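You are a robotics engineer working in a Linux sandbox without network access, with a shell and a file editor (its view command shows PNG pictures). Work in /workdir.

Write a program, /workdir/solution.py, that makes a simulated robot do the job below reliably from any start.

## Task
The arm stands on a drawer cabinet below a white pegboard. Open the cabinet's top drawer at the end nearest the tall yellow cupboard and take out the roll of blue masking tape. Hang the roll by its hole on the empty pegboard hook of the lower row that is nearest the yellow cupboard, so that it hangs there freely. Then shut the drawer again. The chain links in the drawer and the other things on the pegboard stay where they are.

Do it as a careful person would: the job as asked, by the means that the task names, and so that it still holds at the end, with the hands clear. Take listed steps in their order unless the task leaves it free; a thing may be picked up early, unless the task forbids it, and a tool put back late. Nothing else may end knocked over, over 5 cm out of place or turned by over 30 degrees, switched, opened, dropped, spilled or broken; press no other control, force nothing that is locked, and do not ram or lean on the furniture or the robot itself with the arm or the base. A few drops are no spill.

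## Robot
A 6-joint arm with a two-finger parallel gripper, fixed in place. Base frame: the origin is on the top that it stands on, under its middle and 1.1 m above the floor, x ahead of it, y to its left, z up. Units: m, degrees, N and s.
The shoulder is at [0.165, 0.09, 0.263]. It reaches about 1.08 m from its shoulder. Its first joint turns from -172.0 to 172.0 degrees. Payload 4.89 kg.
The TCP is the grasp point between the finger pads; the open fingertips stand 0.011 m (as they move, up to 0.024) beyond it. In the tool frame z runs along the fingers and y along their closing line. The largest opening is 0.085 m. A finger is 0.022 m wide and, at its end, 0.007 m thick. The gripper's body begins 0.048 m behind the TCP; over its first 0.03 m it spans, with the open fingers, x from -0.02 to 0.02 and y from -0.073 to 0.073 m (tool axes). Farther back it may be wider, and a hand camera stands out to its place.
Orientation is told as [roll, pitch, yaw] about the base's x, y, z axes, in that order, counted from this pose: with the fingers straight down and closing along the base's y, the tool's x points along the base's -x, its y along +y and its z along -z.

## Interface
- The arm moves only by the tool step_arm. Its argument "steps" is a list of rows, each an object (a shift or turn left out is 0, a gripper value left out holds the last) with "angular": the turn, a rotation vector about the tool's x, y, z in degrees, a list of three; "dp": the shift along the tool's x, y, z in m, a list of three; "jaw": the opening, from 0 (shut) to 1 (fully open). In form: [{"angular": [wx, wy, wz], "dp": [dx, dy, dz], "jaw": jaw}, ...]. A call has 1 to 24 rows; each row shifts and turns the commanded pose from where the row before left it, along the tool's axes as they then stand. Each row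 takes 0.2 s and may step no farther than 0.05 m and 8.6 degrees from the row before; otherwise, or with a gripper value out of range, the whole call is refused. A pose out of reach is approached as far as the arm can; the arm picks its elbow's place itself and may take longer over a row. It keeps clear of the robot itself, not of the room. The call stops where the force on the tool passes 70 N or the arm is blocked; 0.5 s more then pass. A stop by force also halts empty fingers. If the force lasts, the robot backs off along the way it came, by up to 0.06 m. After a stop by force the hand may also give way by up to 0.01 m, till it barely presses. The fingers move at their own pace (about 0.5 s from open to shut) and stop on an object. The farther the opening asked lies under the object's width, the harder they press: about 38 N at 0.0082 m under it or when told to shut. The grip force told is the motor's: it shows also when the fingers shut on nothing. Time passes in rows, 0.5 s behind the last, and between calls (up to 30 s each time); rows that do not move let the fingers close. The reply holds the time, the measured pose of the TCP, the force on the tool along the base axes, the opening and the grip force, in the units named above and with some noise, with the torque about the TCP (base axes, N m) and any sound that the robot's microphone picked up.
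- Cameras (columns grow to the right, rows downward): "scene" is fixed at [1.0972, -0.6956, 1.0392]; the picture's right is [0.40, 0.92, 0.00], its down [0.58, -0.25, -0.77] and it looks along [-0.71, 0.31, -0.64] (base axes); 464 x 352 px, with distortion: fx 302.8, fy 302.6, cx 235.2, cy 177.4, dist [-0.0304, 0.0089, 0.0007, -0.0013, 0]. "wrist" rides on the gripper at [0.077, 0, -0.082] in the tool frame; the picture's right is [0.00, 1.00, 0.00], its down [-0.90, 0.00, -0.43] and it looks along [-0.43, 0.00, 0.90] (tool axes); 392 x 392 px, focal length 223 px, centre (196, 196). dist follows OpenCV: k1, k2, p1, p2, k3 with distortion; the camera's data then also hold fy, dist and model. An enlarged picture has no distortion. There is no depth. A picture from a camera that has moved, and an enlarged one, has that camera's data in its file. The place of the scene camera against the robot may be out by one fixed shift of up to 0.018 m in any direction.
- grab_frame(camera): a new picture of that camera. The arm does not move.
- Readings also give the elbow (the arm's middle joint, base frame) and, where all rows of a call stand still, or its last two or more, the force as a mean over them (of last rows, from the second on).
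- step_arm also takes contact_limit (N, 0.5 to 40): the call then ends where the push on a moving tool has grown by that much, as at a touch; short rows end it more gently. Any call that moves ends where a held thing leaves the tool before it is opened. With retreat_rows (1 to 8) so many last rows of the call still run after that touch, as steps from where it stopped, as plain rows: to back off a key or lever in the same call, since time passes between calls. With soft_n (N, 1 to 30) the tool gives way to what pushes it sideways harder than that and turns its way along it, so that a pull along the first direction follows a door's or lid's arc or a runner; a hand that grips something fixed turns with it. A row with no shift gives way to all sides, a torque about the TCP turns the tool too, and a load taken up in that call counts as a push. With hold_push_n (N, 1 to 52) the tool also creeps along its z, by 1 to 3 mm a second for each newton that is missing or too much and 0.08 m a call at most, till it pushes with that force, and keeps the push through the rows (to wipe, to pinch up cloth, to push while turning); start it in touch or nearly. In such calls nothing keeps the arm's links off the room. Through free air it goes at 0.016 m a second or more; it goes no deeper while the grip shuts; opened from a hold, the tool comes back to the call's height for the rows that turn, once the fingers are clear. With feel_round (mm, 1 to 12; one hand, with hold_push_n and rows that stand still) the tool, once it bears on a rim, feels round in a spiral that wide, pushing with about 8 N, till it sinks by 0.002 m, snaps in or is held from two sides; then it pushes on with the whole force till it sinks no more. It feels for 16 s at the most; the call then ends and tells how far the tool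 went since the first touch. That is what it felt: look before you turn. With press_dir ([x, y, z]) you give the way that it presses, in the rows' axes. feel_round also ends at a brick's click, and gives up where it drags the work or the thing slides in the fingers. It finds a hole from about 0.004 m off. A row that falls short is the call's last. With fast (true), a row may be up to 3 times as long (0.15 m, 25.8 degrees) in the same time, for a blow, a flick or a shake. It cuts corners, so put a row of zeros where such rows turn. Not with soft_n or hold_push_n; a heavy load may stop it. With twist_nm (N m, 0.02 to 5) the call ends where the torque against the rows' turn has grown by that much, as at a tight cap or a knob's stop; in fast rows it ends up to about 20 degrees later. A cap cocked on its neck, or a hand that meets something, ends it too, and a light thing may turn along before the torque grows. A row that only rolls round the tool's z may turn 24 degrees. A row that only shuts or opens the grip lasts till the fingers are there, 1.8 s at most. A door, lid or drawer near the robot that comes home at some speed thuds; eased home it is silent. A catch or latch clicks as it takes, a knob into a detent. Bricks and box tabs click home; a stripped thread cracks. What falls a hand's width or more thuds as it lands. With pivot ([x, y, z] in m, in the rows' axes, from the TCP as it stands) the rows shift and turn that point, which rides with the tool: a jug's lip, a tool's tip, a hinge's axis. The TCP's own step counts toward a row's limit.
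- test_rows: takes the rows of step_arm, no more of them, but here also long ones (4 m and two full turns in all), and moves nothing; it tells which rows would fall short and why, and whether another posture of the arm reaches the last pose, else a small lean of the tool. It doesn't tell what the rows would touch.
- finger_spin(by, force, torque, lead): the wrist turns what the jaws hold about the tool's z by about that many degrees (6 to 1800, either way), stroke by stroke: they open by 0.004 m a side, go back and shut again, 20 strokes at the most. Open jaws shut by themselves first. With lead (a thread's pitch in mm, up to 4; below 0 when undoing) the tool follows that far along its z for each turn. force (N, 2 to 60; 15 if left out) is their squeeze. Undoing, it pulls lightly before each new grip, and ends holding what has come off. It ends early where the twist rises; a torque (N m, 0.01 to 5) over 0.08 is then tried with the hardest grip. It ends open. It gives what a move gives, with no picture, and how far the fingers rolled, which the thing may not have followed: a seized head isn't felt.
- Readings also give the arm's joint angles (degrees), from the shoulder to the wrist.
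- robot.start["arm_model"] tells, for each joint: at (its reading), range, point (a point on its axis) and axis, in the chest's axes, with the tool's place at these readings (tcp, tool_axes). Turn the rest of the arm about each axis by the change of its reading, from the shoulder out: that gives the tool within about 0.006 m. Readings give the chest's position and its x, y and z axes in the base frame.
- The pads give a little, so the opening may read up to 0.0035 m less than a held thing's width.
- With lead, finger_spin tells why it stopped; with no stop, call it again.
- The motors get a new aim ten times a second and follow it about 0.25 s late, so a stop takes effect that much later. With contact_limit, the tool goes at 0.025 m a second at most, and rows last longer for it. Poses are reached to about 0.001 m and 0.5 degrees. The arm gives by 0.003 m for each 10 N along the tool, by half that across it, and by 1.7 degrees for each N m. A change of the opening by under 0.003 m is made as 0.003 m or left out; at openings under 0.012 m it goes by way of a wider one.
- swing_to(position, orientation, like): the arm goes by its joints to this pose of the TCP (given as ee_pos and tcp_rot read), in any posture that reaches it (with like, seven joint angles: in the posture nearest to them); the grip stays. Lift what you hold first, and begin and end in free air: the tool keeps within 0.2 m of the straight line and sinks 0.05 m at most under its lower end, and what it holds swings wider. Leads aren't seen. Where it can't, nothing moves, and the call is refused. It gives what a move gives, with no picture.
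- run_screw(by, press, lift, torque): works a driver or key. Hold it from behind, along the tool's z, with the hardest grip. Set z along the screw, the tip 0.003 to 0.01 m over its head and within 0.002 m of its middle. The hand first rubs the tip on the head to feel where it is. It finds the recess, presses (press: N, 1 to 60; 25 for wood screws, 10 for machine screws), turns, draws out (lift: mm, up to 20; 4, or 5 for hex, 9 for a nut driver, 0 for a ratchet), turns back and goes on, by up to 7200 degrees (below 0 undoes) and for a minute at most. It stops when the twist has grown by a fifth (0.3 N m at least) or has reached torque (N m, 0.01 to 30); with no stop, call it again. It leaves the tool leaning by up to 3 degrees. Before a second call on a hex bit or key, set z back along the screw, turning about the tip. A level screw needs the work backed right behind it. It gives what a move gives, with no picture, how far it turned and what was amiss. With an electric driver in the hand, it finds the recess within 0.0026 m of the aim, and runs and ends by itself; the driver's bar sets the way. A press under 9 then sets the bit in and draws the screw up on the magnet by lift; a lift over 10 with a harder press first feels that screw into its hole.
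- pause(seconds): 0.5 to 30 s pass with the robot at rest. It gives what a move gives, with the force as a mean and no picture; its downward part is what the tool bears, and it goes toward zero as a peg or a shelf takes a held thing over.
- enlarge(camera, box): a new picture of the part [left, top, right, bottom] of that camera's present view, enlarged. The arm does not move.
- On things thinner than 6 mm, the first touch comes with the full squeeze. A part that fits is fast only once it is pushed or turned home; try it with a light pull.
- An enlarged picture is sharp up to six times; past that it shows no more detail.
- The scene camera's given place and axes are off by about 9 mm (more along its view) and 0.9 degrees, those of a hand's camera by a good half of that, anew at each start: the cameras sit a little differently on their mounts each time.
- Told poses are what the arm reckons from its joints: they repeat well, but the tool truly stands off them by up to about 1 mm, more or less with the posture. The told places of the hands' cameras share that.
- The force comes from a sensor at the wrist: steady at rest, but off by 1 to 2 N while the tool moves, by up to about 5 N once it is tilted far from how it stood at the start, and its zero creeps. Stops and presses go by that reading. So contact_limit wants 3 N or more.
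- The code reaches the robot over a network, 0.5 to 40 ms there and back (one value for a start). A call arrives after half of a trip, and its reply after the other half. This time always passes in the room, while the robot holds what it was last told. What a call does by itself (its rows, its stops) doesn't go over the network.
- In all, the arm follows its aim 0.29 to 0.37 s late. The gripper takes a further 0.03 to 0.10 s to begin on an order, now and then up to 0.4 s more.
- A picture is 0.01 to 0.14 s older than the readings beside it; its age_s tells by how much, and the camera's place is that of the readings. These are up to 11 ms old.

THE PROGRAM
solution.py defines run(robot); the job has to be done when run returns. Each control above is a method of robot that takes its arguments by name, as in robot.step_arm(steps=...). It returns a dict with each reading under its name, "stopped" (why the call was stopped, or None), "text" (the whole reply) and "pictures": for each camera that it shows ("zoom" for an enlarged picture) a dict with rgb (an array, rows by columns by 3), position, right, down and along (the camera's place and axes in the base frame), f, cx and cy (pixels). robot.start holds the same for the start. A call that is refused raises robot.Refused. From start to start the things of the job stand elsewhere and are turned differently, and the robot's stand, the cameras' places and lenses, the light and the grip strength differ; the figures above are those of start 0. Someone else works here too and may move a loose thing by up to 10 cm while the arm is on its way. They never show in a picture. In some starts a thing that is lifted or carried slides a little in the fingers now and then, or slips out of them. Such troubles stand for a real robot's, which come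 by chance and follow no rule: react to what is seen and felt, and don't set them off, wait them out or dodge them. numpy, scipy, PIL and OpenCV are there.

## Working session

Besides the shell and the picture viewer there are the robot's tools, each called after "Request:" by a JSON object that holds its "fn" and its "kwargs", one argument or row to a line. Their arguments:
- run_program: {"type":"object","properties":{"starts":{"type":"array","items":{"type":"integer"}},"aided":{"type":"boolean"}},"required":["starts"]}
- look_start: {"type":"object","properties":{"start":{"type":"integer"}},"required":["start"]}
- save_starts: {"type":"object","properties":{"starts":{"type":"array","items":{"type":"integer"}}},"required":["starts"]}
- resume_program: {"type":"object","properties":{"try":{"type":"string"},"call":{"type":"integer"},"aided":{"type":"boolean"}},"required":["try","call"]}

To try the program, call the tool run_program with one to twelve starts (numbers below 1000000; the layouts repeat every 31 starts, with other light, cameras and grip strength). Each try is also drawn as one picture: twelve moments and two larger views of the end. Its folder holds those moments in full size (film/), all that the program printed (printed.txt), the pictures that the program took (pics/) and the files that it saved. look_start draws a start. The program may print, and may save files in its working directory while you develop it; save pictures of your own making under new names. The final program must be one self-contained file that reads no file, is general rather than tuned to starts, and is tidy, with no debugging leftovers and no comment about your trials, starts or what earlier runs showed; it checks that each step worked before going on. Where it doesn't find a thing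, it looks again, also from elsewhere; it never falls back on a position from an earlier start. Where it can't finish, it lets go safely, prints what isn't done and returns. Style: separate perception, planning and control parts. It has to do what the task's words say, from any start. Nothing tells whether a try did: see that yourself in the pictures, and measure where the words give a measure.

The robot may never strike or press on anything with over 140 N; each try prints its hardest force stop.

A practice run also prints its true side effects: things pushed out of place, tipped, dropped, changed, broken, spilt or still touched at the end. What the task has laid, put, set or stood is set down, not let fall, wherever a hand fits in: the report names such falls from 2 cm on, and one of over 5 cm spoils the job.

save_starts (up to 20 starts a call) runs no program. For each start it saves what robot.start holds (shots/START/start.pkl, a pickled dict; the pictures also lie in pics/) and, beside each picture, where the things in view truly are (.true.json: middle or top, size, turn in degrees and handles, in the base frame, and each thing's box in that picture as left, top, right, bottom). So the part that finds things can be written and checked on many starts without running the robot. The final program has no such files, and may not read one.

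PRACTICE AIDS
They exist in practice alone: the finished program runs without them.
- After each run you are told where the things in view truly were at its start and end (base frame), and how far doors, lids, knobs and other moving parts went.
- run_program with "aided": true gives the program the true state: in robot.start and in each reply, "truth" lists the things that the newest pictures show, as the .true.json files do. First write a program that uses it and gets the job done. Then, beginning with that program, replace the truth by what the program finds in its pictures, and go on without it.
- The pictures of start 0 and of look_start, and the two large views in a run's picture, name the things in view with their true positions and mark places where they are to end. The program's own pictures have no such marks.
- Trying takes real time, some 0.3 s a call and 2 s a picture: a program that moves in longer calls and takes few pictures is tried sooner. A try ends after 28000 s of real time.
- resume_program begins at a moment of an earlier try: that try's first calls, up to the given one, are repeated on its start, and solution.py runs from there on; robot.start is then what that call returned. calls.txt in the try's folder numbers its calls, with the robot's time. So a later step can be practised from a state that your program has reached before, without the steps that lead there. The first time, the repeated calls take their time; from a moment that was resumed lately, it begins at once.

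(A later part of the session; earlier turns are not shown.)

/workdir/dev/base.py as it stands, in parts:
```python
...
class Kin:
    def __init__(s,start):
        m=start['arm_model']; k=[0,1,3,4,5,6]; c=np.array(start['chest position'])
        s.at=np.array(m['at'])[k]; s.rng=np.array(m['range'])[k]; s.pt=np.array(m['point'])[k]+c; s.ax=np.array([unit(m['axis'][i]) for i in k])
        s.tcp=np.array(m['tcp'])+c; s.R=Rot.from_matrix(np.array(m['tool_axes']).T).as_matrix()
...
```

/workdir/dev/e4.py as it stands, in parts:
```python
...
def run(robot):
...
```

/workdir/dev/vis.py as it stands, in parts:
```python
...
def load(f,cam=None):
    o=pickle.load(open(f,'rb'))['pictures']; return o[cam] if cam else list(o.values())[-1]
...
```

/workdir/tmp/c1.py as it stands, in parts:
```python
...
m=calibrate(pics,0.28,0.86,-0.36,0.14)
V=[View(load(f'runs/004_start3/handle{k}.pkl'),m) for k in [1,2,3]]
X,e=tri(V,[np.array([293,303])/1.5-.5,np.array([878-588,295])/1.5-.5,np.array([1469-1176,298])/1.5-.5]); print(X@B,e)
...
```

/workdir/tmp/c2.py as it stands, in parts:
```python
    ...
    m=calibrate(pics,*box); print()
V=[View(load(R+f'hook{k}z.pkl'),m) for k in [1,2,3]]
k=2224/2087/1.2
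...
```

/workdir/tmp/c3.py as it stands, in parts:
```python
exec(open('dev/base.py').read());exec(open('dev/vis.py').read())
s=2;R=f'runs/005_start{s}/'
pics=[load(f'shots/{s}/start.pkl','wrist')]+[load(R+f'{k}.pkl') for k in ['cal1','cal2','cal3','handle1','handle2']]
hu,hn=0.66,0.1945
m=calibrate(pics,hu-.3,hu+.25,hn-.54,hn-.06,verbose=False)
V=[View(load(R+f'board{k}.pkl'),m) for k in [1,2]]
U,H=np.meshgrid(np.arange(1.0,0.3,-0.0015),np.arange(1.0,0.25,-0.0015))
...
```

View /workdir/tmp/m.png

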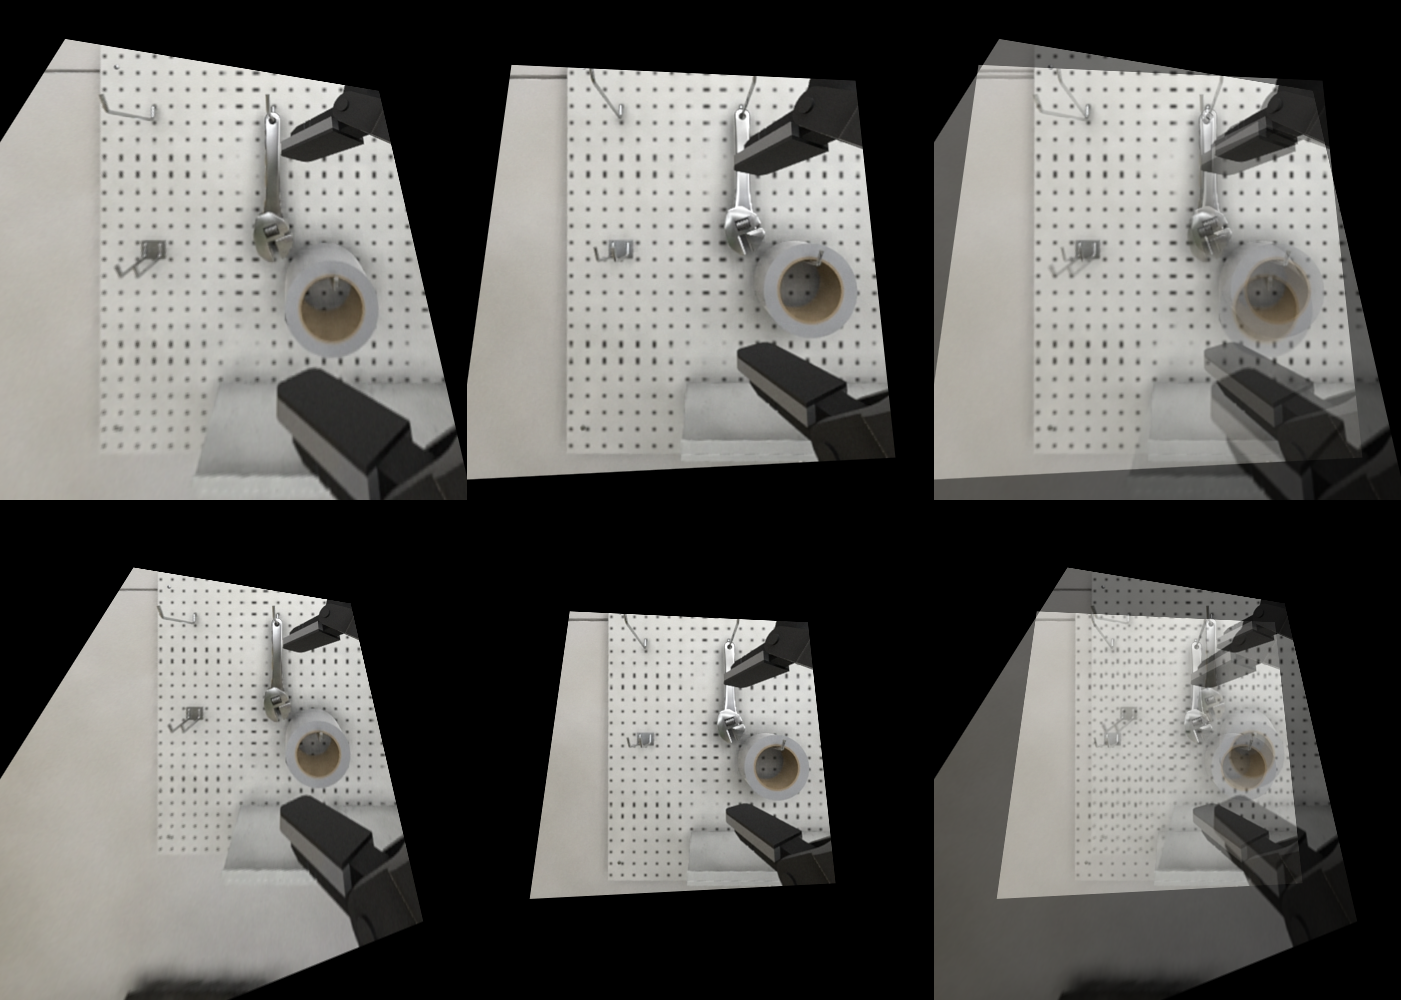

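View /workdir/tmp/m2.png

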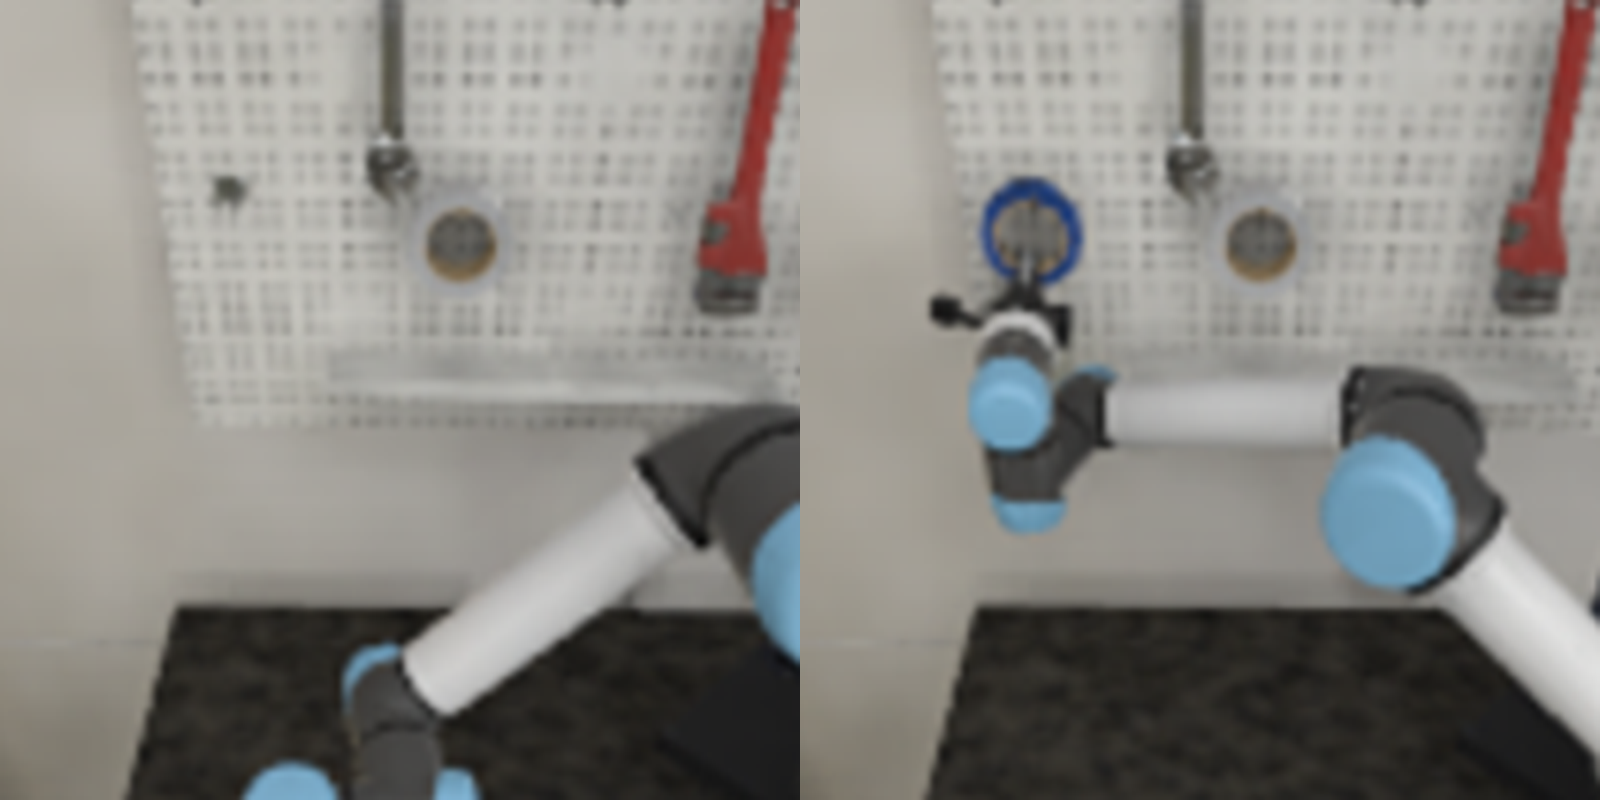

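```bash
cd /workdir; cat > dev/p1.py <<'E'
"""Take the blue masking tape out of the drawer, hang it on the pegboard and shut the drawer.

Perception turns pictures of the hand camera into measured things, planning turns these into
poses and joint paths, and control carries them out and checks every step.
Lengths are in metres and poses are (position, rotation matrix) in the base frame.
"""
from dataclasses import dataclass, replace
from itertools import combinations, product

import cv2
import numpy as np
from scipy.ndimage import gaussian_filter1d
from scipy.optimize import least_squares
from scipy.spatial.transform import Rotation

UP = np.array([0.0, 0.0, 1.0])
FINGERS_DOWN = np.diag([-1.0, 1.0, -1.0])
FULL_OPENING = 0.085
HOOK_WIRE_RADIUS = 0.003
HANDLE_RADIUS = 0.006
BOARD_LOAD_DEPTH = 0.10     # room kept free for what hangs on the pegboard
DRAWER_DEPTH = 0.13         # rough depth of a top drawer's floor under the worktop


class Failure(Exception):
    """A step did not work."""


class RollLost(Failure):
    """The roll is no longer in the fingers."""


# ---------------------------------------------------------------------------------------------
# Geometry
# ---------------------------------------------------------------------------------------------

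def unit(v):
    v = np.asarray(v, float)
    return v / np.maximum(np.linalg.norm(v, axis=-1, keepdims=True), 1e-12)


def turn(axis, degrees):
    return Rotation.from_rotvec(unit(axis) * degrees, degrees=True).as_matrix()


def turn_between(a, b):
    """Rotation vector in degrees, along the axes of a, that leads from a to b."""
    return Rotation.from_matrix(a.T @ b).as_rotvec(degrees=True)


def frame(z, x):
    """Right-handed axes with the given z, and x as near to the given one as can be."""
    z = unit(z)
    x = unit(x - (x @ z) * z)
    return np.column_stack([x, np.cross(z, x), z])


def spokes(axis, count):
    """Evenly spread directions square to an axis."""
    axes = frame(axis, np.eye(3)[np.argmin(np.abs(axis))])
    angle = np.arange(count) * 2 * np.pi / count
    return np.outer(np.cos(angle), axes[:, 0]) + np.outer(np.sin(angle), axes[:, 1])


def fingertip_reach(opening):
    """How far the fingertips stand beyond the TCP: they swing on links as they close."""
    return np.sqrt(0.0575 ** 2 - (opening / 2 - 0.0057) ** 2) - 0.0335


@dataclass
class Cabinet:
    """The worktop's edges, in axes along the front (to the cupboard), out of it, and up."""
    along: np.ndarray
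    out: np.ndarray
    end: float
    front: float
    back: float

    def point(self, along, out, up):
        return np.stack(np.broadcast_arrays(along, out, up), -1) @ [self.along, self.out, UP]

    def local(self, points):
        return points @ np.column_stack([self.along, self.out, UP])


@dataclass
class Hook:
    """Middle line of a hook, whose prongs run half_gap to either side of it."""
    root: np.ndarray
    bend: np.ndarray
    tip: np.ndarray
    half_gap: float


@dataclass
class Roll:
    """A roll by the middle and outward normal of its near face; by default of the usual size."""
    face: np.ndarray
    axis: np.ndarray
    core: float = 0.041
    outer: float = 0.055
    width: float = 0.025

    @property
    def hole(self):
        return self.core - 0.003

    @property
    def wall(self):
        return self.outer - self.hole

    @property
    def middle(self):
        return self.face - self.axis * self.width / 2

    def placed(self, position, rotation):
        return replace(self, face=position + rotation @ self.face, axis=rotation @ self.axis)

    def seen_from(self, position, rotation):
        return self.placed(-rotation.T @ position, rotation.T)


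# ---------------------------------------------------------------------------------------------
# Perception
# ---------------------------------------------------------------------------------------------

def lookup(image, pixels):
    """Interpolated values of a one-channel image; zero outside it."""
    flat = pixels.reshape(-1, 2).astype(np.float32)
    grid = np.pad(flat, ((0, -len(flat) % 1024), (0, 0))).reshape(-1, 1024, 2)
    values = cv2.remap(np.asarray(image, np.float32), grid, None, cv2.INTER_LINEAR)
    return values.ravel()[:len(flat)].reshape(pixels.shape[:-1])


def disc(size):
    return cv2.getStructuringElement(cv2.MORPH_ELLIPSE, (int(size) | 1, int(size) | 1))


def peak_offset(before, peak, after):
    return 0.5 * (before - after) / np.minimum(before - 2 * peak + after, -1e-9)


class View:
    """A picture with its camera. mount corrects the told camera by a shift and a turn."""

    def __init__(self, picture, tool, opening, mount=None):
        self.picture, self.tool, self.opening = picture, tool, opening
        self.rgb = picture["rgb"].astype(np.float32)
        self.grey = self.rgb.mean(2)
        self.blue = (self.rgb[..., 2] - self.rgb[..., 0]) / (self.rgb.sum(2) + 30)
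        self.focal = picture["f"]
        self.centre = np.array([picture["cx"], picture["cy"]]) - 0.5
        self.eye, self.axes = self.camera(np.zeros(6) if mount is None else mount)
        self.free = ~self._hand_mask(0.010 if mount is None else 0.002)

    def camera(self, mount):
        told = np.column_stack([self.picture[key] for key in ("right", "down", "along")])
        return (self.picture["position"] + told @ mount[:3],
                told @ Rotation.from_rotvec(mount[3:]).as_matrix())

    def remounted(self, mount):
        return View(self.picture, self.tool, self.opening, mount)

    def project(self, points):
        local = (points - self.eye) @ self.axes
        return self.centre + self.focal * local[..., :2] / np.maximum(local[..., 2:], 1e-3)

    def rays(self, pixels, axes=None):
        local = np.column_stack([(pixels - self.centre) / self.focal, np.ones(len(pixels))])
        return local @ (self.axes if axes is None else axes).T

    def on_worktop(self, pixels, mount=None):
        eye, axes = (self.eye, self.axes) if mount is None else self.camera(mount)
        rays = self.rays(pixels, axes)
        return eye + rays * eye[2] / np.maximum(-rays[:, 2:], 1e-3)

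    def sample(self, image, points):
        return lookup(image, self.project(points))

    def sees(self, points):
        return self.sample(self.free, points) > 0.99

    def scale(self, point):
        """Pixels per metre at a point."""
        return self.focal / max((point - self.eye) @ self.axes[:, 2], 0.02)

    def _hand_mask(self, margin):
        pad, tip = self.opening / 2, fingertip_reach(self.opening)
        finger = [(0.011, pad, tip), (0.011, pad + 0.008, tip), (0.011, pad + 0.015, tip - 0.02),
                  (0.014, pad, tip - 0.045), (0.014, pad + 0.016, tip - 0.04)]
        links = [(0.02, pad, tip - 0.042), (0.02, pad + 0.014, tip - 0.04),
                 (0.014, pad + 0.031, tip - 0.046), (0.014, 0.07, -0.078), (0.02, 0.007, -0.078)]
        palm = [(0.03, 0.0, -0.064), (0.03, 0.03, -0.066), (0.038, 0.0, -0.08), (0.03, 0.04, -0.08)]
        position, rotation = self.tool
        mask = np.zeros(self.grey.shape, np.uint8)
        for part, side in product((finger, links, palm), (-1, 1)):
            corners = np.array([(face * x, side * y, z) for x, y, z in part for face in (-1, 1)])
            corners = (corners[:, None] + margin * np.vstack([np.eye(3), -np.eye(3)]))
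            pixels = self.project(position + corners.reshape(-1, 3) @ rotation.T)
            cv2.fillConvexPoly(mask, cv2.convexHull(pixels.round().astype(np.int32)), 1)
        mask[:2] = mask[-2:] = mask[:, :2] = mask[:, -2:] = 1
        return mask > 0


def cupboard_bearing(views):
    """Level direction in which the largest yellow thing is seen."""
    bearing = np.zeros(3)
    for view in views:
        red, green, blue = np.moveaxis(view.rgb, 2, 0)
        yellow = (blue < 0.5 * green) & (green < 1.1 * red) & (green > 0.6 * red) & (red > 60)
        count, labels, stats, _ = cv2.connectedComponentsWithStats(yellow.astype(np.uint8))
        if count > 1 and stats[1:, cv2.CC_STAT_AREA].max() > 300:
            rows, columns = np.nonzero(labels == 1 + stats[1:, cv2.CC_STAT_AREA].argmax())
            bearing += unit(view.rays(np.column_stack([columns, rows]))).sum(0)
    return unit(bearing * (1, 1, 0)) if bearing.any() else None


def dark_outline(view):
    """Points, outward normals and lengths along the outline of dark areas, on the worktop."""
    level = 40 * np.log1p(cv2.GaussianBlur(view.rgb.max(2), (0, 0), 0.7))
    split, _ = cv2.threshold(level[view.free].astype(np.uint8), 0, 1, cv2.THRESH_OTSU)
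    dark = cv2.morphologyEx((level < split).astype(np.uint8), cv2.MORPH_OPEN, disc(5))
    pieces = [np.zeros((0, 7))]
    for contour in cv2.findContours(dark, cv2.RETR_LIST, cv2.CHAIN_APPROX_NONE)[0]:
        pixels = contour[:, 0].astype(float)
        points = view.on_worktop(pixels)
        step = (np.roll(points, -5, 0) - np.roll(points, 5, 0)) / 10
        length = np.linalg.norm(step, axis=1)
        keep = (lookup(view.free, pixels) > 0.99) & (length < 0.015) & (len(pixels) > 200)
        pieces.append(np.column_stack([points, unit(np.cross(step, UP)), length])[keep])
    return np.vstack(pieces)


def straight_edge(outline, normal, band):
    """The part of an outline that forms its longest straight edge facing a given way."""
    outline = outline[(outline[:, 3:6] @ normal > 0.95) & (outline[:, :3] @ normal > 0)]
    if not len(outline):
        return outline
    offset = outline[:, :3] @ normal
    near = np.abs(offset[::4, None] - offset) < band
    return outline[near[np.argmax(near @ outline[:, 6])]]


def find_cabinet(views, bearing):
    """The dark worktop. Its front is the long edge nearest to the arm's foot."""
    outline = np.vstack([dark_outline(view) for view in views])

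    def edges(along):
        return [(normal, straight_edge(outline, normal, 0.006))
                for normal in (along, np.cross(UP, along), np.cross(along, UP))]

    options = [edges(turn(UP, angle) @ bearing) for angle in range(-45, 45)]
    (along, end), *sides = max(options, key=lambda found: sum(e[:, 6].sum() for _, e in found))
    sides = sorted(((normal, edge[:, :3]) for normal, edge in sides if edge[:, 6].sum() > 0.2),
                   key=lambda side: np.median(side[1] @ side[0]))
    if end[:, 6].sum() < 0.05 or not sides:
        return None
    out, front = sides[0]
    slope = np.polyfit(front @ along, front @ out, 1)[0]
    along, out = unit(along + slope * out), unit(out - slope * along)
    back = np.median(sides[1][1] @ out) if len(sides) > 1 else (end[:, :3] @ out).min()
    return Cabinet(along, out, np.median(end[:, :3] @ along), np.median(front @ out), back)


def match_worktop(views, cabinet, reach):
    """For each pair of views, the pixels at which both show the same patches of the worktop."""
    cell, half = 0.002, 16
    grid = cabinet.point(*np.meshgrid(np.arange(cabinet.end - 0.6, cabinet.end - 0.02, cell),
                                      np.arange(cabinet.back + 0.02, cabinet.front - 0.02, cell)), 0)
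    maps = [cv2.GaussianBlur(view.sample(view.grey, grid), (0, 0), 1) for view in views]
    seen = [view.sees(grid) for view in views]
    wide = half + reach
    places = list(product(*(range(wide, size - wide, half) for size in grid.shape[:2])))
    matches = []
    for a, b in combinations(range(len(views)), 2):
        pairs = []
        for row, column in places:
            patch = np.s_[row - half:row + half + 1, column - half:column + half + 1]
            window = np.s_[row - wide:row + wide + 1, column - wide:column + wide + 1]
            if not (seen[a][patch].all() and seen[b][window].all()):
                continue
            fit = cv2.matchTemplate(maps[b][window], maps[a][patch], cv2.TM_CCOEFF_NORMED)
            _, best, _, (x, y) = cv2.minMaxLoc(fit)
            if best > 0.7 and 0 < x < 2 * reach and 0 < y < 2 * reach:
                shift = cabinet.point(x - reach + peak_offset(*fit[y, x - 1:x + 2]),
                                      y - reach + peak_offset(*fit[y - 1:y + 2, x]), 0)
                pairs.append((grid[row, column], grid[row, column] + cell * shift))
        if pairs:
            first, second = np.swapaxes(pairs, 0, 1)
            matches.append((views[a], views[a].project(first), views[b], views[b].project(second)))
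    return matches


def calibrate_mount(views, cabinet):
    """The correction of the hand camera that makes all views of the mottled worktop agree."""
    spread = np.array([0.005, 0.005, 0.008, 0.009, 0.009, 0.009])

    def misfit(mount, matches):
        gaps = [a.on_worktop(in_a, mount) - b.on_worktop(in_b, mount) for a, in_a, b, in_b in matches]
        return np.concatenate([np.vstack(gaps)[:, :2].ravel() / 0.001, mount / spread])

    mount = np.zeros(6)
    for reach in (15, 5):
        matches = match_worktop(views, cabinet, reach)
        if sum(len(match[1]) for match in matches) < 60:
            return None
        fit = least_squares(misfit, mount, loss="cauchy", f_scale=reach / 5, x_scale=spread,
                            args=(matches,))
        mount = fit.x
        views = [view.remounted(mount) for view in views]
    return mount if np.median(np.abs(fit.fun)) < 1.0 else None


def board_grid(cabinet, out, cell):
    along, up = np.meshgrid(np.arange(cabinet.end - 0.6, cabinet.end + 0.15, cell),
                            np.arange(0.2, 1.0, cell))
    return cabinet.point(along, out, up)


def find_board(views, cabinet):
    """How far out the pegboard's face lies: there its holes coincide in two views."""
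    def agreement(out):
        grid = board_grid(cabinet, out, 0.003)
        both = cv2.erode((views[0].sees(grid) & views[1].sees(grid)).astype(np.uint8), disc(9)) > 0
        a, b = (cv2.morphologyEx(view.sample(view.grey, grid), cv2.MORPH_BLACKHAT, disc(7))[both]
                for view in views)
        return np.corrcoef(a, b)[0, 1] if both.sum() > 1000 else 0.0

    offsets = cabinet.back + np.arange(-0.04, 0.07, 0.002)
    scores = np.array([agreement(out) for out in offsets])
    best = 1 + scores[1:-1].argmax()
    if scores[best] < 0.4:
        return None
    return offsets[best] + 0.002 * peak_offset(*scores[best - 1:best + 2])


def shade(grey, size):
    """By what part each pixel is darker than the bare board around it."""
    small = cv2.resize(grey, None, fx=0.25, fy=0.25, interpolation=cv2.INTER_NEAREST)
    small = cv2.morphologyEx(cv2.medianBlur(small, 5), cv2.MORPH_CLOSE, disc(size / 4))
    board = cv2.resize(cv2.GaussianBlur(small, (0, 0), 2), grey.shape[::-1])
    return 1 - grey / np.maximum(board, 1)


def find_empty_hook(views, cabinet):
    """Foot of the empty hook in the lower row that is nearest the cupboard.

    An empty hook is a small thing on its own, with the board's holes all round it.
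    """
    cell = 0.0015
    grid = board_grid(cabinet, cabinet.back, cell)
    small_in_all = np.ones(grid.shape[:2], bool)
    holes = []
    for view in views:
        dark = (shade(view.sample(view.grey, grid), 0.13 / cell) > 0.17) | ~view.sees(grid)
        _, labels, stats, middles = cv2.connectedComponentsWithStats(dark.astype(np.uint8))
        area = stats[:, cv2.CC_STAT_AREA] * cell ** 2
        span = stats[:, [cv2.CC_STAT_WIDTH, cv2.CC_STAT_HEIGHT]].max(1) * cell
        small_in_all &= ((span > 0.025) & (span < 0.16) & (area > 3e-4) & (area < 3e-3))[labels]
        holes.extend(middles[(span < 0.02) & (area > 1e-5)])
    feet = cv2.morphologyEx(small_in_all.astype(np.uint8), cv2.MORPH_CLOSE, disc(0.012 / cell))
    _, _, stats, middles = cv2.connectedComponentsWithStats(feet)
    found = []
    for area, middle in zip(stats[1:, cv2.CC_STAT_AREA] * cell ** 2, middles[1:]):
        around = (np.reshape(holes, (-1, 2)) - middle) * cell
        around = around[np.linalg.norm(around, axis=1) < 0.06]
        quarters = np.bincount(2 * (around[:, 0] > 0) + (around[:, 1] > 0), minlength=4)
        if area > 1.5e-4 and quarters.min() >= len(views):
            found.append(grid[round(middle[1]), round(middle[0])])
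    if not found:
        return None
    lowest = min(foot[2] for foot in found)
    return max((foot for foot in found if foot[2] < lowest + 0.06), key=lambda f: f @ cabinet.along)


def fit_hook(views, cabinet, foot):
    """Fit a plate with two bent prongs to the hook's outline in enlarged views."""
    marks = []
    for view in views:
        scale = view.scale(foot)
        contrast = np.abs(shade(cv2.GaussianBlur(view.grey, (0, 0), 1), 0.07 * scale))
        _, labels, stats, _ = cv2.connectedComponentsWithStats((contrast > 0.09).astype(np.uint8))
        hole = (stats[:, cv2.CC_STAT_AREA] < (0.012 * scale) ** 2)[labels]
        marks.append(np.where(hole, 0, np.clip((contrast - 0.09) / 0.05, -1, 1)).astype(np.float32))

    def shape(p):
        side, height, half_gap, length, rise, tip_out, tip_up = p[:7]
        root = foot + cabinet.point(side, 0, height)
        bend = root + cabinet.point(0, length, rise)
        return Hook(root, bend, bend + cabinet.point(0, tip_out, tip_up), abs(half_gap))

    def outline(p, view):
        hook = shape(p)
        mask = np.zeros(view.grey.shape, np.uint8)
        plate = foot + cabinet.point(p[0] + p[7] * np.array([-1, 1, 1, -1]), 0.002, p[[8, 8, 9, 9]])
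        cv2.fillConvexPoly(mask, (16 * view.project(plate)).astype(np.int32), 1, shift=4)
        for side in (-1, 1):
            wire = np.array([hook.root, hook.bend, hook.tip]) + side * hook.half_gap * cabinet.along
            cv2.polylines(mask, [(16 * view.project(wire)).astype(np.int32)], False, 1,
                          round(1.8 * HOOK_WIRE_RADIUS * view.scale(hook.bend)), shift=4)
        return mask > 0

    def score(p):
        return sum(mark[outline(p, view)].sum() for view, mark in zip(views, marks))

    guesses = [np.array([0, height, half_gap, length, 0.002, 0.01, 0.018, 0.015, -0.012, 0.012])
               for height in np.arange(-0.02, 0.016, 0.004) for half_gap in (0, 0.008, 0.012, 0.016)
               for length in np.arange(0.03, 0.11, 0.006)]
    best = max(guesses, key=score)
    single = np.eye(10)
    moves = np.vstack([single, single[1] - single[4], single[3] - single[5], single[4] - single[6]])
    for size in (0.002, 0.002, 0.002, 0.001, 0.001, 0.001, 0.0005, 0.0005, 0.0005):
        for move in moves:
            best = max((best + k * size * move for k in (0, -1, 1, -2, 2)), key=score)
    overlap = [((mark > 0) & outline(best, view)).sum() / ((mark > 0) | outline(best, view)).sum()
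               for view, mark in zip(views, marks)]
    plausible = np.mean(overlap) > 0.6 and best[3] > 0.03 and abs(best[4]) < 0.015
    DEBUG.update(overlap=overlap, best=best, marks=marks, outl=[outline(best, v) for v in views])  # DEV
    return shape(best) if plausible else None


def find_handle(views, cabinet, outs):
    """Middle of the grey bar on the blue front of the top drawer at the cupboard's end."""
    alongs = np.arange(cabinet.end - 0.55, cabinet.end, 0.003)
    greys = []
    for view in views:
        painted = view.free & (view.blue > 0.15)
        if painted.sum() < 500:
            return None
        not_blue = np.clip(1.3 - 1.4 * view.blue / np.median(view.blue[painted]), 0, 1)
        greys.append(not_blue * (view.blue > -0.12) * view.free)

    def evidence(out, up):
        line = cabinet.point(alongs, out[:, None], up[:, None])
        on, ridge = [], []
        for view, grey in zip(views, greys):
            across = HANDLE_RADIUS * unit(np.cross(line[:, :1] - view.eye, cabinet.along))
            a, b, c, d, e = (view.sample(grey, line + k * across) for k in (-1.4, -0.6, 0, 0.6, 1.4))
            on.append(c)
            ridge.append((b + c + d) / 3 - (a + e) / 2)
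        return np.min(on, 0), np.clip(np.min(ridge, 0) + np.mean(ridge, 0), 0, None) * np.min(on, 0)

    ups = np.arange(-0.12, -0.03, 0.002)
    for _ in range(2):
        out, up = (values.ravel() for values in np.meshgrid(outs, ups))
        on, ridge = evidence(out, up)
        best = ridge.sum(1).argmax()
        outs, ups = (value[best] + np.arange(-0.004, 0.004, 0.0004) for value in (out, up))
    changes = np.diff(np.r_[0, gaussian_filter1d(on[best], 1.5) > 0.5, 0])
    runs = np.flatnonzero(changes).reshape(-1, 2)
    if not len(runs):
        return None
    first, last = max(runs, key=lambda run: run[1] - run[0])
    DEBUG.update(hl=alongs[last - 1] - alongs[first], hr=ridge[best, first:last].mean())  # DEV
    if not 0.08 < alongs[last - 1] - alongs[first] < 0.35 or ridge[best, first:last].mean() < 0.5:
        return None
    return cabinet.point(alongs[first:last].mean(), out[best], up[best])


def roll_rims(roll, directions, view):
    """Points on the line between core and tape, and on the roll's outline as a view sees it."""
    radial = unit(directions - np.outer(directions @ roll.axis, roll.axis))
    rim = roll.face + roll.outer * radial
    wall_shows = ((view.eye - rim) * radial).sum(1) > 0
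    points = np.vstack([roll.face + roll.core * radial,
                        rim - np.outer(wall_shows, roll.axis) * roll.width])
    return points, np.vstack([radial, radial])


def roll_edges(roll, directions, view, reach):
    """Where the blue begins and ends near the roll's rims: pixels, normals, found, in sight."""
    points, radial = roll_rims(roll, directions, view)
    pixels = view.project(points)
    tangent = unit(view.project(points + 1e-4 * np.cross(roll.axis, radial)) - pixels)
    normal = tangent[:, ::-1] * (1, -1)
    normal *= np.sign(((view.project(points + 1e-4 * radial) - pixels) * normal).sum(1))[:, None]
    normal[len(directions):] *= -1
    count = int(2 * max(4, reach * view.scale(roll.face)))
    steps = np.arange(-count, count + 1) / 2
    profile = lookup(view.blue, pixels[:, None] + steps[:, None] * normal[:, None])
    rise = gaussian_filter1d(profile, 2, axis=1, order=1, mode="nearest")
    rows, best = np.arange(len(points)), 1 + rise[:, 1:-1].argmax(1)
    nudge = np.clip(peak_offset(*(rise[rows, best + k] for k in (-1, 0, 1))), -1, 1)
    edge = pixels + (steps[best] + nudge / 2)[:, None] * normal
    tape, beside = lookup(view.blue, edge + 2.5 * normal), lookup(view.blue, edge - 2 * normal)
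    in_sight = view.sees(points)
    found = in_sight & (lookup(view.free, edge) > 0.99) & (tape > 0.13) & (tape - beside > 0.1)
    return edge, normal, found, in_sight


def fit_roll(views, roll, sizes=False):
    """Fit a roll to the views from a rough pose; with sizes, its radii and width as well."""
    directions, tilts = spokes(roll.axis, 90), spokes(roll.axis, 4)[:2]

    def shape(p):
        core, outer, width = p[5:] if sizes else (0, 0, 0)
        return Roll(roll.face + p[:3], unit(roll.axis + 20 * p[3:5] @ tilts),
                    roll.core + core, roll.outer + outer, roll.width + width)

    def gaps(p, view, edges):
        pixels = view.project(roll_rims(shape(p), directions, view)[0])
        return ((pixels - edges[0]) * edges[1]).sum(1)

    def misfit(p, edges):
        return np.concatenate([gaps(p, view, e)[e[2]] for view, e in zip(views, edges)] + [p / 0.02])

    p = np.zeros(8 if sizes else 5)
    for reach in (0.012, 0.012, 0.008, 0.005, 0.003):
        edges = [roll_edges(shape(p), directions, view, reach) for view in views]
        p = least_squares(misfit, p, loss="cauchy", f_scale=reach / 0.004, x_scale=0.002,
                          max_nfev=30, args=(edges,)).x
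    DEBUG['support'] = []  # DEV
    for view, e in zip(views, edges):
        tolerance = max(1.2, 0.001 * view.scale(shape(p).face))
        fitting = (e[2] & (np.abs(gaps(p, view, e)) < tolerance)).reshape(2, -1).sum(1)
        in_sight = e[3].reshape(2, -1).sum(1)
        DEBUG['support'].append((fitting.tolist(), in_sight.tolist()))  # DEV
        if fitting[0] < max(35, 0.6 * in_sight[0]) or fitting[1] < 0.4 * in_sight[1]:
            return None
    return shape(p)


def find_roll(view, roll, middles, axes):
    """Search a view for the roll, over the given places of its middle and ways of its axis."""
    blue = cv2.GaussianBlur((view.blue > 0.17).astype(np.float32) * view.free, (0, 0), 1)
    guesses = []
    for axis in axes:
        radial = spokes(axis, 16)
        faces = middles + axis * roll.width / 2
        tape, hole, beyond = (view.sample(blue, faces[:, None] + radius * radial) for radius in (
            (roll.core + roll.outer) / 2, roll.hole - 0.005, roll.outer + 0.012))
        score = (tape * (1 - hole) * (1 - beyond / 2)).mean(1) * ((view.eye - faces) @ axis > 0)
        guesses.append((score.max(), replace(roll, face=faces[score.argmax()], axis=axis)))
    for score, guess in sorted(guesses, key=lambda guess: -guess[0])[:6]:
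        found = fit_roll([view], guess) if score > 0.25 else None
        if found:
            return found
    return None


def leaning(axis, angles):
    """An axis, and that axis leaning all round by each of the angles."""
    return [axis] + [turn(spoke, angle) @ axis for angle in angles for spoke in spokes(axis, 12)]


def clutter_map(view):
    """For each pixel, whether it shows some other thing rather than a bare floor or the roll."""
    level = cv2.GaussianBlur(np.log(view.grey + 25), (0, 0), 1)
    sharp = np.hypot(*np.gradient(level)) > 0.06
    roll = cv2.dilate((view.blue > 0.15).astype(np.uint8), disc(7)) > 0
    things = cv2.morphologyEx((sharp & ~roll & view.free).astype(np.uint8), cv2.MORPH_CLOSE, disc(11))
    return things.astype(np.float32)
E
cat > tmp/h.py <<'E'
import pickle,time,json,glob,sys
DEBUG={}
exec(open('/workdir/dev/p1.py').read())
np.set_printoptions(precision=4,suppress=True,linewidth=200)
CAMP=np.array([0.077,0,-0.0826]); CAMR=np.column_stack([[0,1,0],[-0.9027,0,-0.4302],[-0.4302,0,0.9027]])
n=unit([1,1,0]); u=unit([1,-1,0]); B=np.column_stack([u,n,UP])
def mk(pic,opening=0.085,mount=None):
    R=np.column_stack([pic['right'],pic['down'],pic['along']])@CAMR.T
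    return View(pic,(pic['position']-R@CAMP,R),opening,mount)
def ld(f,opening=0.085,mount=None):
    if f.endswith('.png'):
        pic={k:(np.array(v) if isinstance(v,list) else v) for k,v in json.load(open(f[:-3]+'json')).items()}; pic['rgb']=cv2.imread(f)[...,::-1].copy()
    else: pic=list(pickle.load(open(f,'rb'))['pictures'].values())[-1]
    return mk(pic,opening,mount)
def tile(ims,cols,out='/workdir/tmp/m.png',s=1):
    ims=[np.clip(i if i.ndim==3 else np.dstack([i]*3),0,255).astype(np.uint8) for i in ims]
    while len(ims)%cols: ims.append(ims[0]*0)
    cv2.imwrite(out,cv2.resize(np.vstack([np.hstack(ims[i:i+cols]) for i in range(0,len(ims),cols)])[...,::-1],None,fx=s,fy=s))
def drawroll(v,r):
    im=v.rgb.copy(); im[~v.free]=im[~v.free]*0.7+(60,0,0)
    if r:
        for p in v.project(roll_rims(r,spokes(r.axis,60),v)[0]): cv2.circle(im,tuple(int(round(x)) for x in p),1,(0,255,0),-1)
    return im
E
cat > tmp/t1.py <<'E'
exec(open('tmp/h.py').read())
for s in range(40):
    v=ld(f'shots/{s}/start.pkl'); t=time.time()
    h=np.array(json.load(open(f'shots/{s}/pics/000_scene.true.json'))['things'][0]['handles'][0])@B
    b=cupboard_bearing([v]); c=None if b is None else find_cabinet([v],b)
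    print(s,None if b is None else round(np.degrees(np.arctan2(b@n,b@u))),None if c is None else np.array([np.degrees(np.arctan2(c.along@n,c.along@u)),c.out@n,c.point(c.end,c.front,0)@u-h[0],c.point(c.end,c.front,0)@n-h[1],c.front-c.back,time.time()-t]))
ims=[]
for s in range(3):
    R=f'runs/005_start{s}/'
    vs=[ld(f'shots/{s}/start.pkl')]+[ld(R+f'{k}.pkl') for k in ['cal3','cal1','cal2']]
    c=find_cabinet(vs[1:2],u); print(c)
    t=time.time(); m=calibrate_mount(vs,c); print(m[:3]*1000,np.degrees(m[3:]),time.time()-t)
    c=find_cabinet([v.remounted(m) for v in vs[1:]],u); print(c)
    bv=[ld(R+f'board{k}.pkl',mount=m) for k in (1,2)]
    t=time.time(); c.back=find_board(bv,c); print(c.back,time.time()-t)
    foot=find_empty_hook(bv,c); print(foot@B)
    t=time.time(); hk=fit_hook([ld(R+f'hook{k}z.pkl',mount=m) for k in (1,2,3)],c,foot); print(hk and (hk.root@B,hk.bend@B,hk.tip@B,hk.half_gap),DEBUG['overlap'],time.time()-t)
    ims+=[np.dstack([(a+1)*127,(a+1)*127,b*255]) for a,b in zip(DEBUG['marks'],DEBUG['outl'])]
    h=find_handle([ld(R+f'handle{k}.pkl',mount=m) for k in (1,2)],c,c.front+np.arange(0.015,0.07,0.002)); print('handle',None if h is None else h@B,DEBUG['hl'],DEBUG['hr'])
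    v=ld(R+'drawer1.pkl',mount=m); t=time.time()
    g=c.point(*np.meshgrid(np.arange(c.end-.5,c.end,.006),np.arange(c.front,c.front+.33,.006)),-0.115).reshape(-1,3)
    r=find_roll(v,Roll(UP,UP),g,leaning(UP,(30,60,90))); print(r,DEBUG['support'],time.time()-t)
    ims+=[drawroll(v,r),v.rgb*(1+clutter_map(v)[...,None]*(2,0,0))]
v2=ld('runs/006_start2/pre1.pkl',0.042,m); r=fit_roll([v,v2],r,True); print(r,DEBUG['support']); ims.append(drawroll(v2,r))
for f,w in [('held10',.0195),('held3',.0195),('held5',.0195),('rel1',.0346)]:
    v=ld(f'runs/007_start2/{f}.pkl',w,m)
    g=replace(r,face=np.array([0,0.047,0.003+0.08*(f=='rel1')]),axis=-UP).placed(*v.tool)
    q=fit_roll([v],g); print(f,q and (q.middle,q.axis@B,q.seen_from(*v.tool)),DEBUG['support']); ims.append(drawroll(v,q))
tile(ims,5)
E
python3 tmp/t1.py
```

```text
0 -11 [ 0.052   1.      0.2629 -0.0385  0.4588  0.0216]
1 -8 [-0.4824  1.      0.2592 -0.0456  0.5514  0.0166]
2 7 [ 0.2674  1.      0.2645 -0.0295  0.4421  0.017 ]
3 -13 [-0.6944  0.9999  0.2699 -0.0388  0.2856  0.0157]
4 -12 [-0.073   1.      0.2602 -0.0291  0.2068  0.0145]
5 -11 [-0.2699  1.      0.2726 -0.0419  0.3425  0.0175]
6 -12 [-0.2547  1.      0.2461 -0.0265  0.3635  0.0152]
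7 -9 [-0.23    1.      0.257  -0.0396  0.5527  0.0163]
8 -6 [ 0.1334  1.      0.2558 -0.0394  0.5532  0.016 ]
9 -12 None
10 -5 [-0.1907  1.      0.2452 -0.0457  0.5472  0.016 ]
11 -5 [ 0.0617  1.      0.2698 -0.0362  0.5529  0.0163]
12 -11 [ 0.3335  1.      0.2484 -0.0352  0.4495  0.0139]
13 -14 [-0.4718  1.      0.2437 -0.0355  0.2784  0.0134]
14 -9 [-0.7155  0.9999  0.2545 -0.0449  0.5477  0.0157]
15 -12 [-0.2222  1.      0.2737 -0.0311  0.4196  0.0151]
16 -13 [-0.0922  1.      0.256  -0.0461  0.2899  0.0148]
17 -7 [ 0.106   1.      0.2597 -0.0357  0.555   0.0174]
18 -14 [-0.2292  1.      0.2401 -0.037   0.2798  0.0171]
19 2 [ 0.0056  1.      0.265  -0.0387  0.3455  0.0182]
20 -8 [-0.0524  1.      0.2505 -0.0318  0.5512  0.0173]
21 -13 [-0.5236  1.      0.2689 -0.0348  0.2301  0.0156]
22 -3 [ 0.3269  1.      0.2423 -0.0283  0.5398  0.017 ]
23 -11 [-0.2632  1.      0.2595 -0.0425  0.2101  0.0155]
24 -8 [ 0.6848  0.9999  0.26   -0.0278  0.5605  0.0176]
25 -1 [-0.6573  0.9999  0.2774 -0.0375  0.5516  0.0168]
26 1 [-0.2585  1.      0.2493 -0.0408  0.4109  0.0167]
27 -12 [-0.0616  1.      0.2679 -0.03    0.2501  0.0164]
28 -13 [ 0.1391  1.      0.2569 -0.0296  0.216   0.0163]
29 -6 [-0.0754  1.      0.2555 -0.0375  0.5555  0.018 ]
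30 -11 [-0.31    1.      0.2472 -0.0328  0.2055  0.0158]
31 -4 [ 0.3846  1.      0.2611 -0.0255  0.548   0.0167]
32 -12 [ 0.0828  1.      0.2556 -0.0274  0.1932  0.0149]
33 6 [ 0.4307  1.      0.2757 -0.0201  0.4269  0.0197]
34 -12 [-0.1713  1.      0.2752 -0.0383  0.4193  0.0179]
35 -2 [ 0.2639  1.      0.2595 -0.0366  0.5499  0.0171]
36 -1 [-0.1757  1.      0.2725 -0.0407  0.5278  0.0176]
37 -13 [-0.108   1.      0.2551 -0.0277  0.2372  0.0152]
38 -13 None
39 -11 [-0.0449  1.      0.2536 -0.0375  0.2896  0.016 ]
Cabinet(along=array([ 0.7109, -0.7033,  0.    ]), out=array([-0.7033, -0.7109,  0.    ]), end=np.float64(0.8737955528444827), front=np.float64(0.3861169799307277), back=np.float64(-0.029860106692827893))
[ 5.145  -3.8527 -2.2247] [-0.3604 -0.0832  0.1178] 0.3264799118041992
Cabinet(along=array([ 0.7093, -0.7049,  0.    ]), out=array([ 0.7049,  0.7093, -0.    ]), end=np.float64(0.8726709912109256), front=np.float64(0.1578518816322494), back=np.float64(-0.3929364636043422))
-0.37709286673320125 0.42058396339416504
[ 0.7193 -0.3749  0.626 ]
(array([ 0.7188, -0.3749,  0.6105]), array([ 0.7187, -0.3259,  0.622 ]), array([ 0.7187, -0.3184,  0.637 ]), np.float64(0.011)) [np.float64(0.7771721176081929), np.float64(0.6054173926817678), np.float64(0.5718267038256905)] 0.44472503662109375
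handle [ 0.6116  0.1979 -0.056 ] 0.19500000000000017 0.68072265
Roll(face=array([ 0.6675, -0.1952, -0.1004]), axis=array([0.0097, 0.0168, 0.9998]), core=0.041, outer=0.055, width=0.025) [([90, 90], [90, 90])] 0.2721102237701416
Cabinet(along=array([ 0.6991, -0.7151,  0.    ]), out=array([-0.7151, -0.6991,  0.    ]), end=np.float64(0.9294635768323467), front=np.float64(0.4370308261239334), back=np.float64(0.013882542268822509))
[-0.0725  3.5382  1.1602] [-0.1898  0.2593 -0.2148] 0.30552244186401367
Cabinet(along=array([ 0.7087, -0.7055,  0.    ]), out=array([ 0.7055,  0.7087, -0.    ]), end=np.float64(0.9229662557856453), front=np.float64(0.10765142685682474), back=np.float64(-0.4372757950217622))
-0.42762626776286344 0.3535807132720947
[ 0.7694 -0.4259  0.626 ]
(array([ 0.7684, -0.4259,  0.613 ]), array([ 0.7683, -0.3759,  0.622 ]), array([ 0.7683, -0.3689,  0.637 ]), np.float64(0.011)) [np.float64(0.7830906324712019), np.float64(0.6262492729099466), np.float64(0.7804525758305247)] 0.4207422733306885
handle [ 0.6606  0.1438 -0.056 ] 0.19800000000000018 0.7450218
Roll(face=array([ 0.6664, -0.267 , -0.1009]), axis=array([-0.0025,  0.0057,  1.    ]), core=0.041, outer=0.055, width=0.025) [([90, 90], [90, 90])] 0.2888491153717041
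Cabinet(along=array([ 0.7156, -0.6985,  0.    ]), out=array([-0.6985, -0.7156,  0.    ]), end=np.float64(0.9252185965214764), front=np.float64(0.3943905229377661), back=np.float64(-0.009698290582351679))
[ 5.5217 -0.9225  7.9461] [ 0.3235 -0.5386  0.2119] 0.2888808250427246
Cabinet(along=array([ 0.7079, -0.7063,  0.    ]), out=array([ 0.7063,  0.7079, -0.    ]), end=np.float64(0.9221761780724487), front=np.float64(0.15821228019413236), back=np.float64(-0.3852912368581143))
-0.3764567345586164 0.3693726062774658
[ 0.7711 -0.3756  0.6245]
(array([ 0.7701, -0.3756,  0.6165]), array([ 0.77  , -0.3281,  0.6185]), array([ 0.77  , -0.3186,  0.636 ]), np.float64(0.011)) [np.float64(0.8033978149744412), np.float64(0.6587725999490706), np.float64(0.6652948530943946)] 0.4480323791503906
handle [ 0.6615  0.1967 -0.0564] 0.19500000000000017 0.64274853
Roll(face=array([ 0.7018, -0.2315, -0.1008]), axis=array([0.0229, 0.0331, 0.9992]), core=0.041, outer=0.055, width=0.025) [([90, 90], [90, 90])] 0.27100157737731934
Roll(face=array([ 0.7004, -0.2327, -0.1093]), axis=array([ 0.0044, -0.0016,  1.    ]), core=np.float64(0.04180520428962666), outer=np.float64(0.05627747245056501), width=np.float64(0.02097034280579597)) [([90, 90], [90, 90]), ([76, 77], [76, 77])]
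held10 (array([ 0.7008, -0.2342,  0.0796]), array([0.0063, 0.0025, 1.    ]), Roll(face=array([-0.0005,  0.0466,  0.0046]), axis=array([-0.0051, -0.0062, -1.    ]), core=np.float64(0.04180520428962666), outer=np.float64(0.05627747245056501), width=np.float64(0.02097034280579597))) [([56, 35], [58, 42])]
held3 (array([ 0.3462, -0.7392,  0.6248]), array([-0.0758,  0.997 , -0.0125]), Roll(face=array([-0.0004,  0.0467,  0.0059]), axis=array([-0.0036, -0.0051, -0.9999]), core=np.float64(0.04180520428962666), outer=np.float64(0.05627747245056501), width=np.float64(0.02097034280579597))) [([56, 43], [57, 43])]
held5 (array([ 0.2979, -0.789 ,  0.5854]), array([-0.0792,  0.9968, -0.0042]), Roll(face=array([-0.0004,  0.0466,  0.0058]), axis=array([-0.0081, -0.0053, -0.9999]), core=np.float64(0.04180520428962666), outer=np.float64(0.05627747245056501), width=np.float64(0.02097034280579597))) [([52, 41], [57, 43])]
rel1 (array([ 0.2972, -0.788 ,  0.5852]), array([0.0007, 0.9991, 0.0423]), Roll(face=array([-0.0005,  0.0468,  0.0852]), axis=array([ 0.0786,  0.0269, -0.9965]), core=np.float64(0.04180520428962666), outer=np.float64(0.05627747245056501), width=np.float64(0.02097034280579597))) [([74, 73], [78, 78])]
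```

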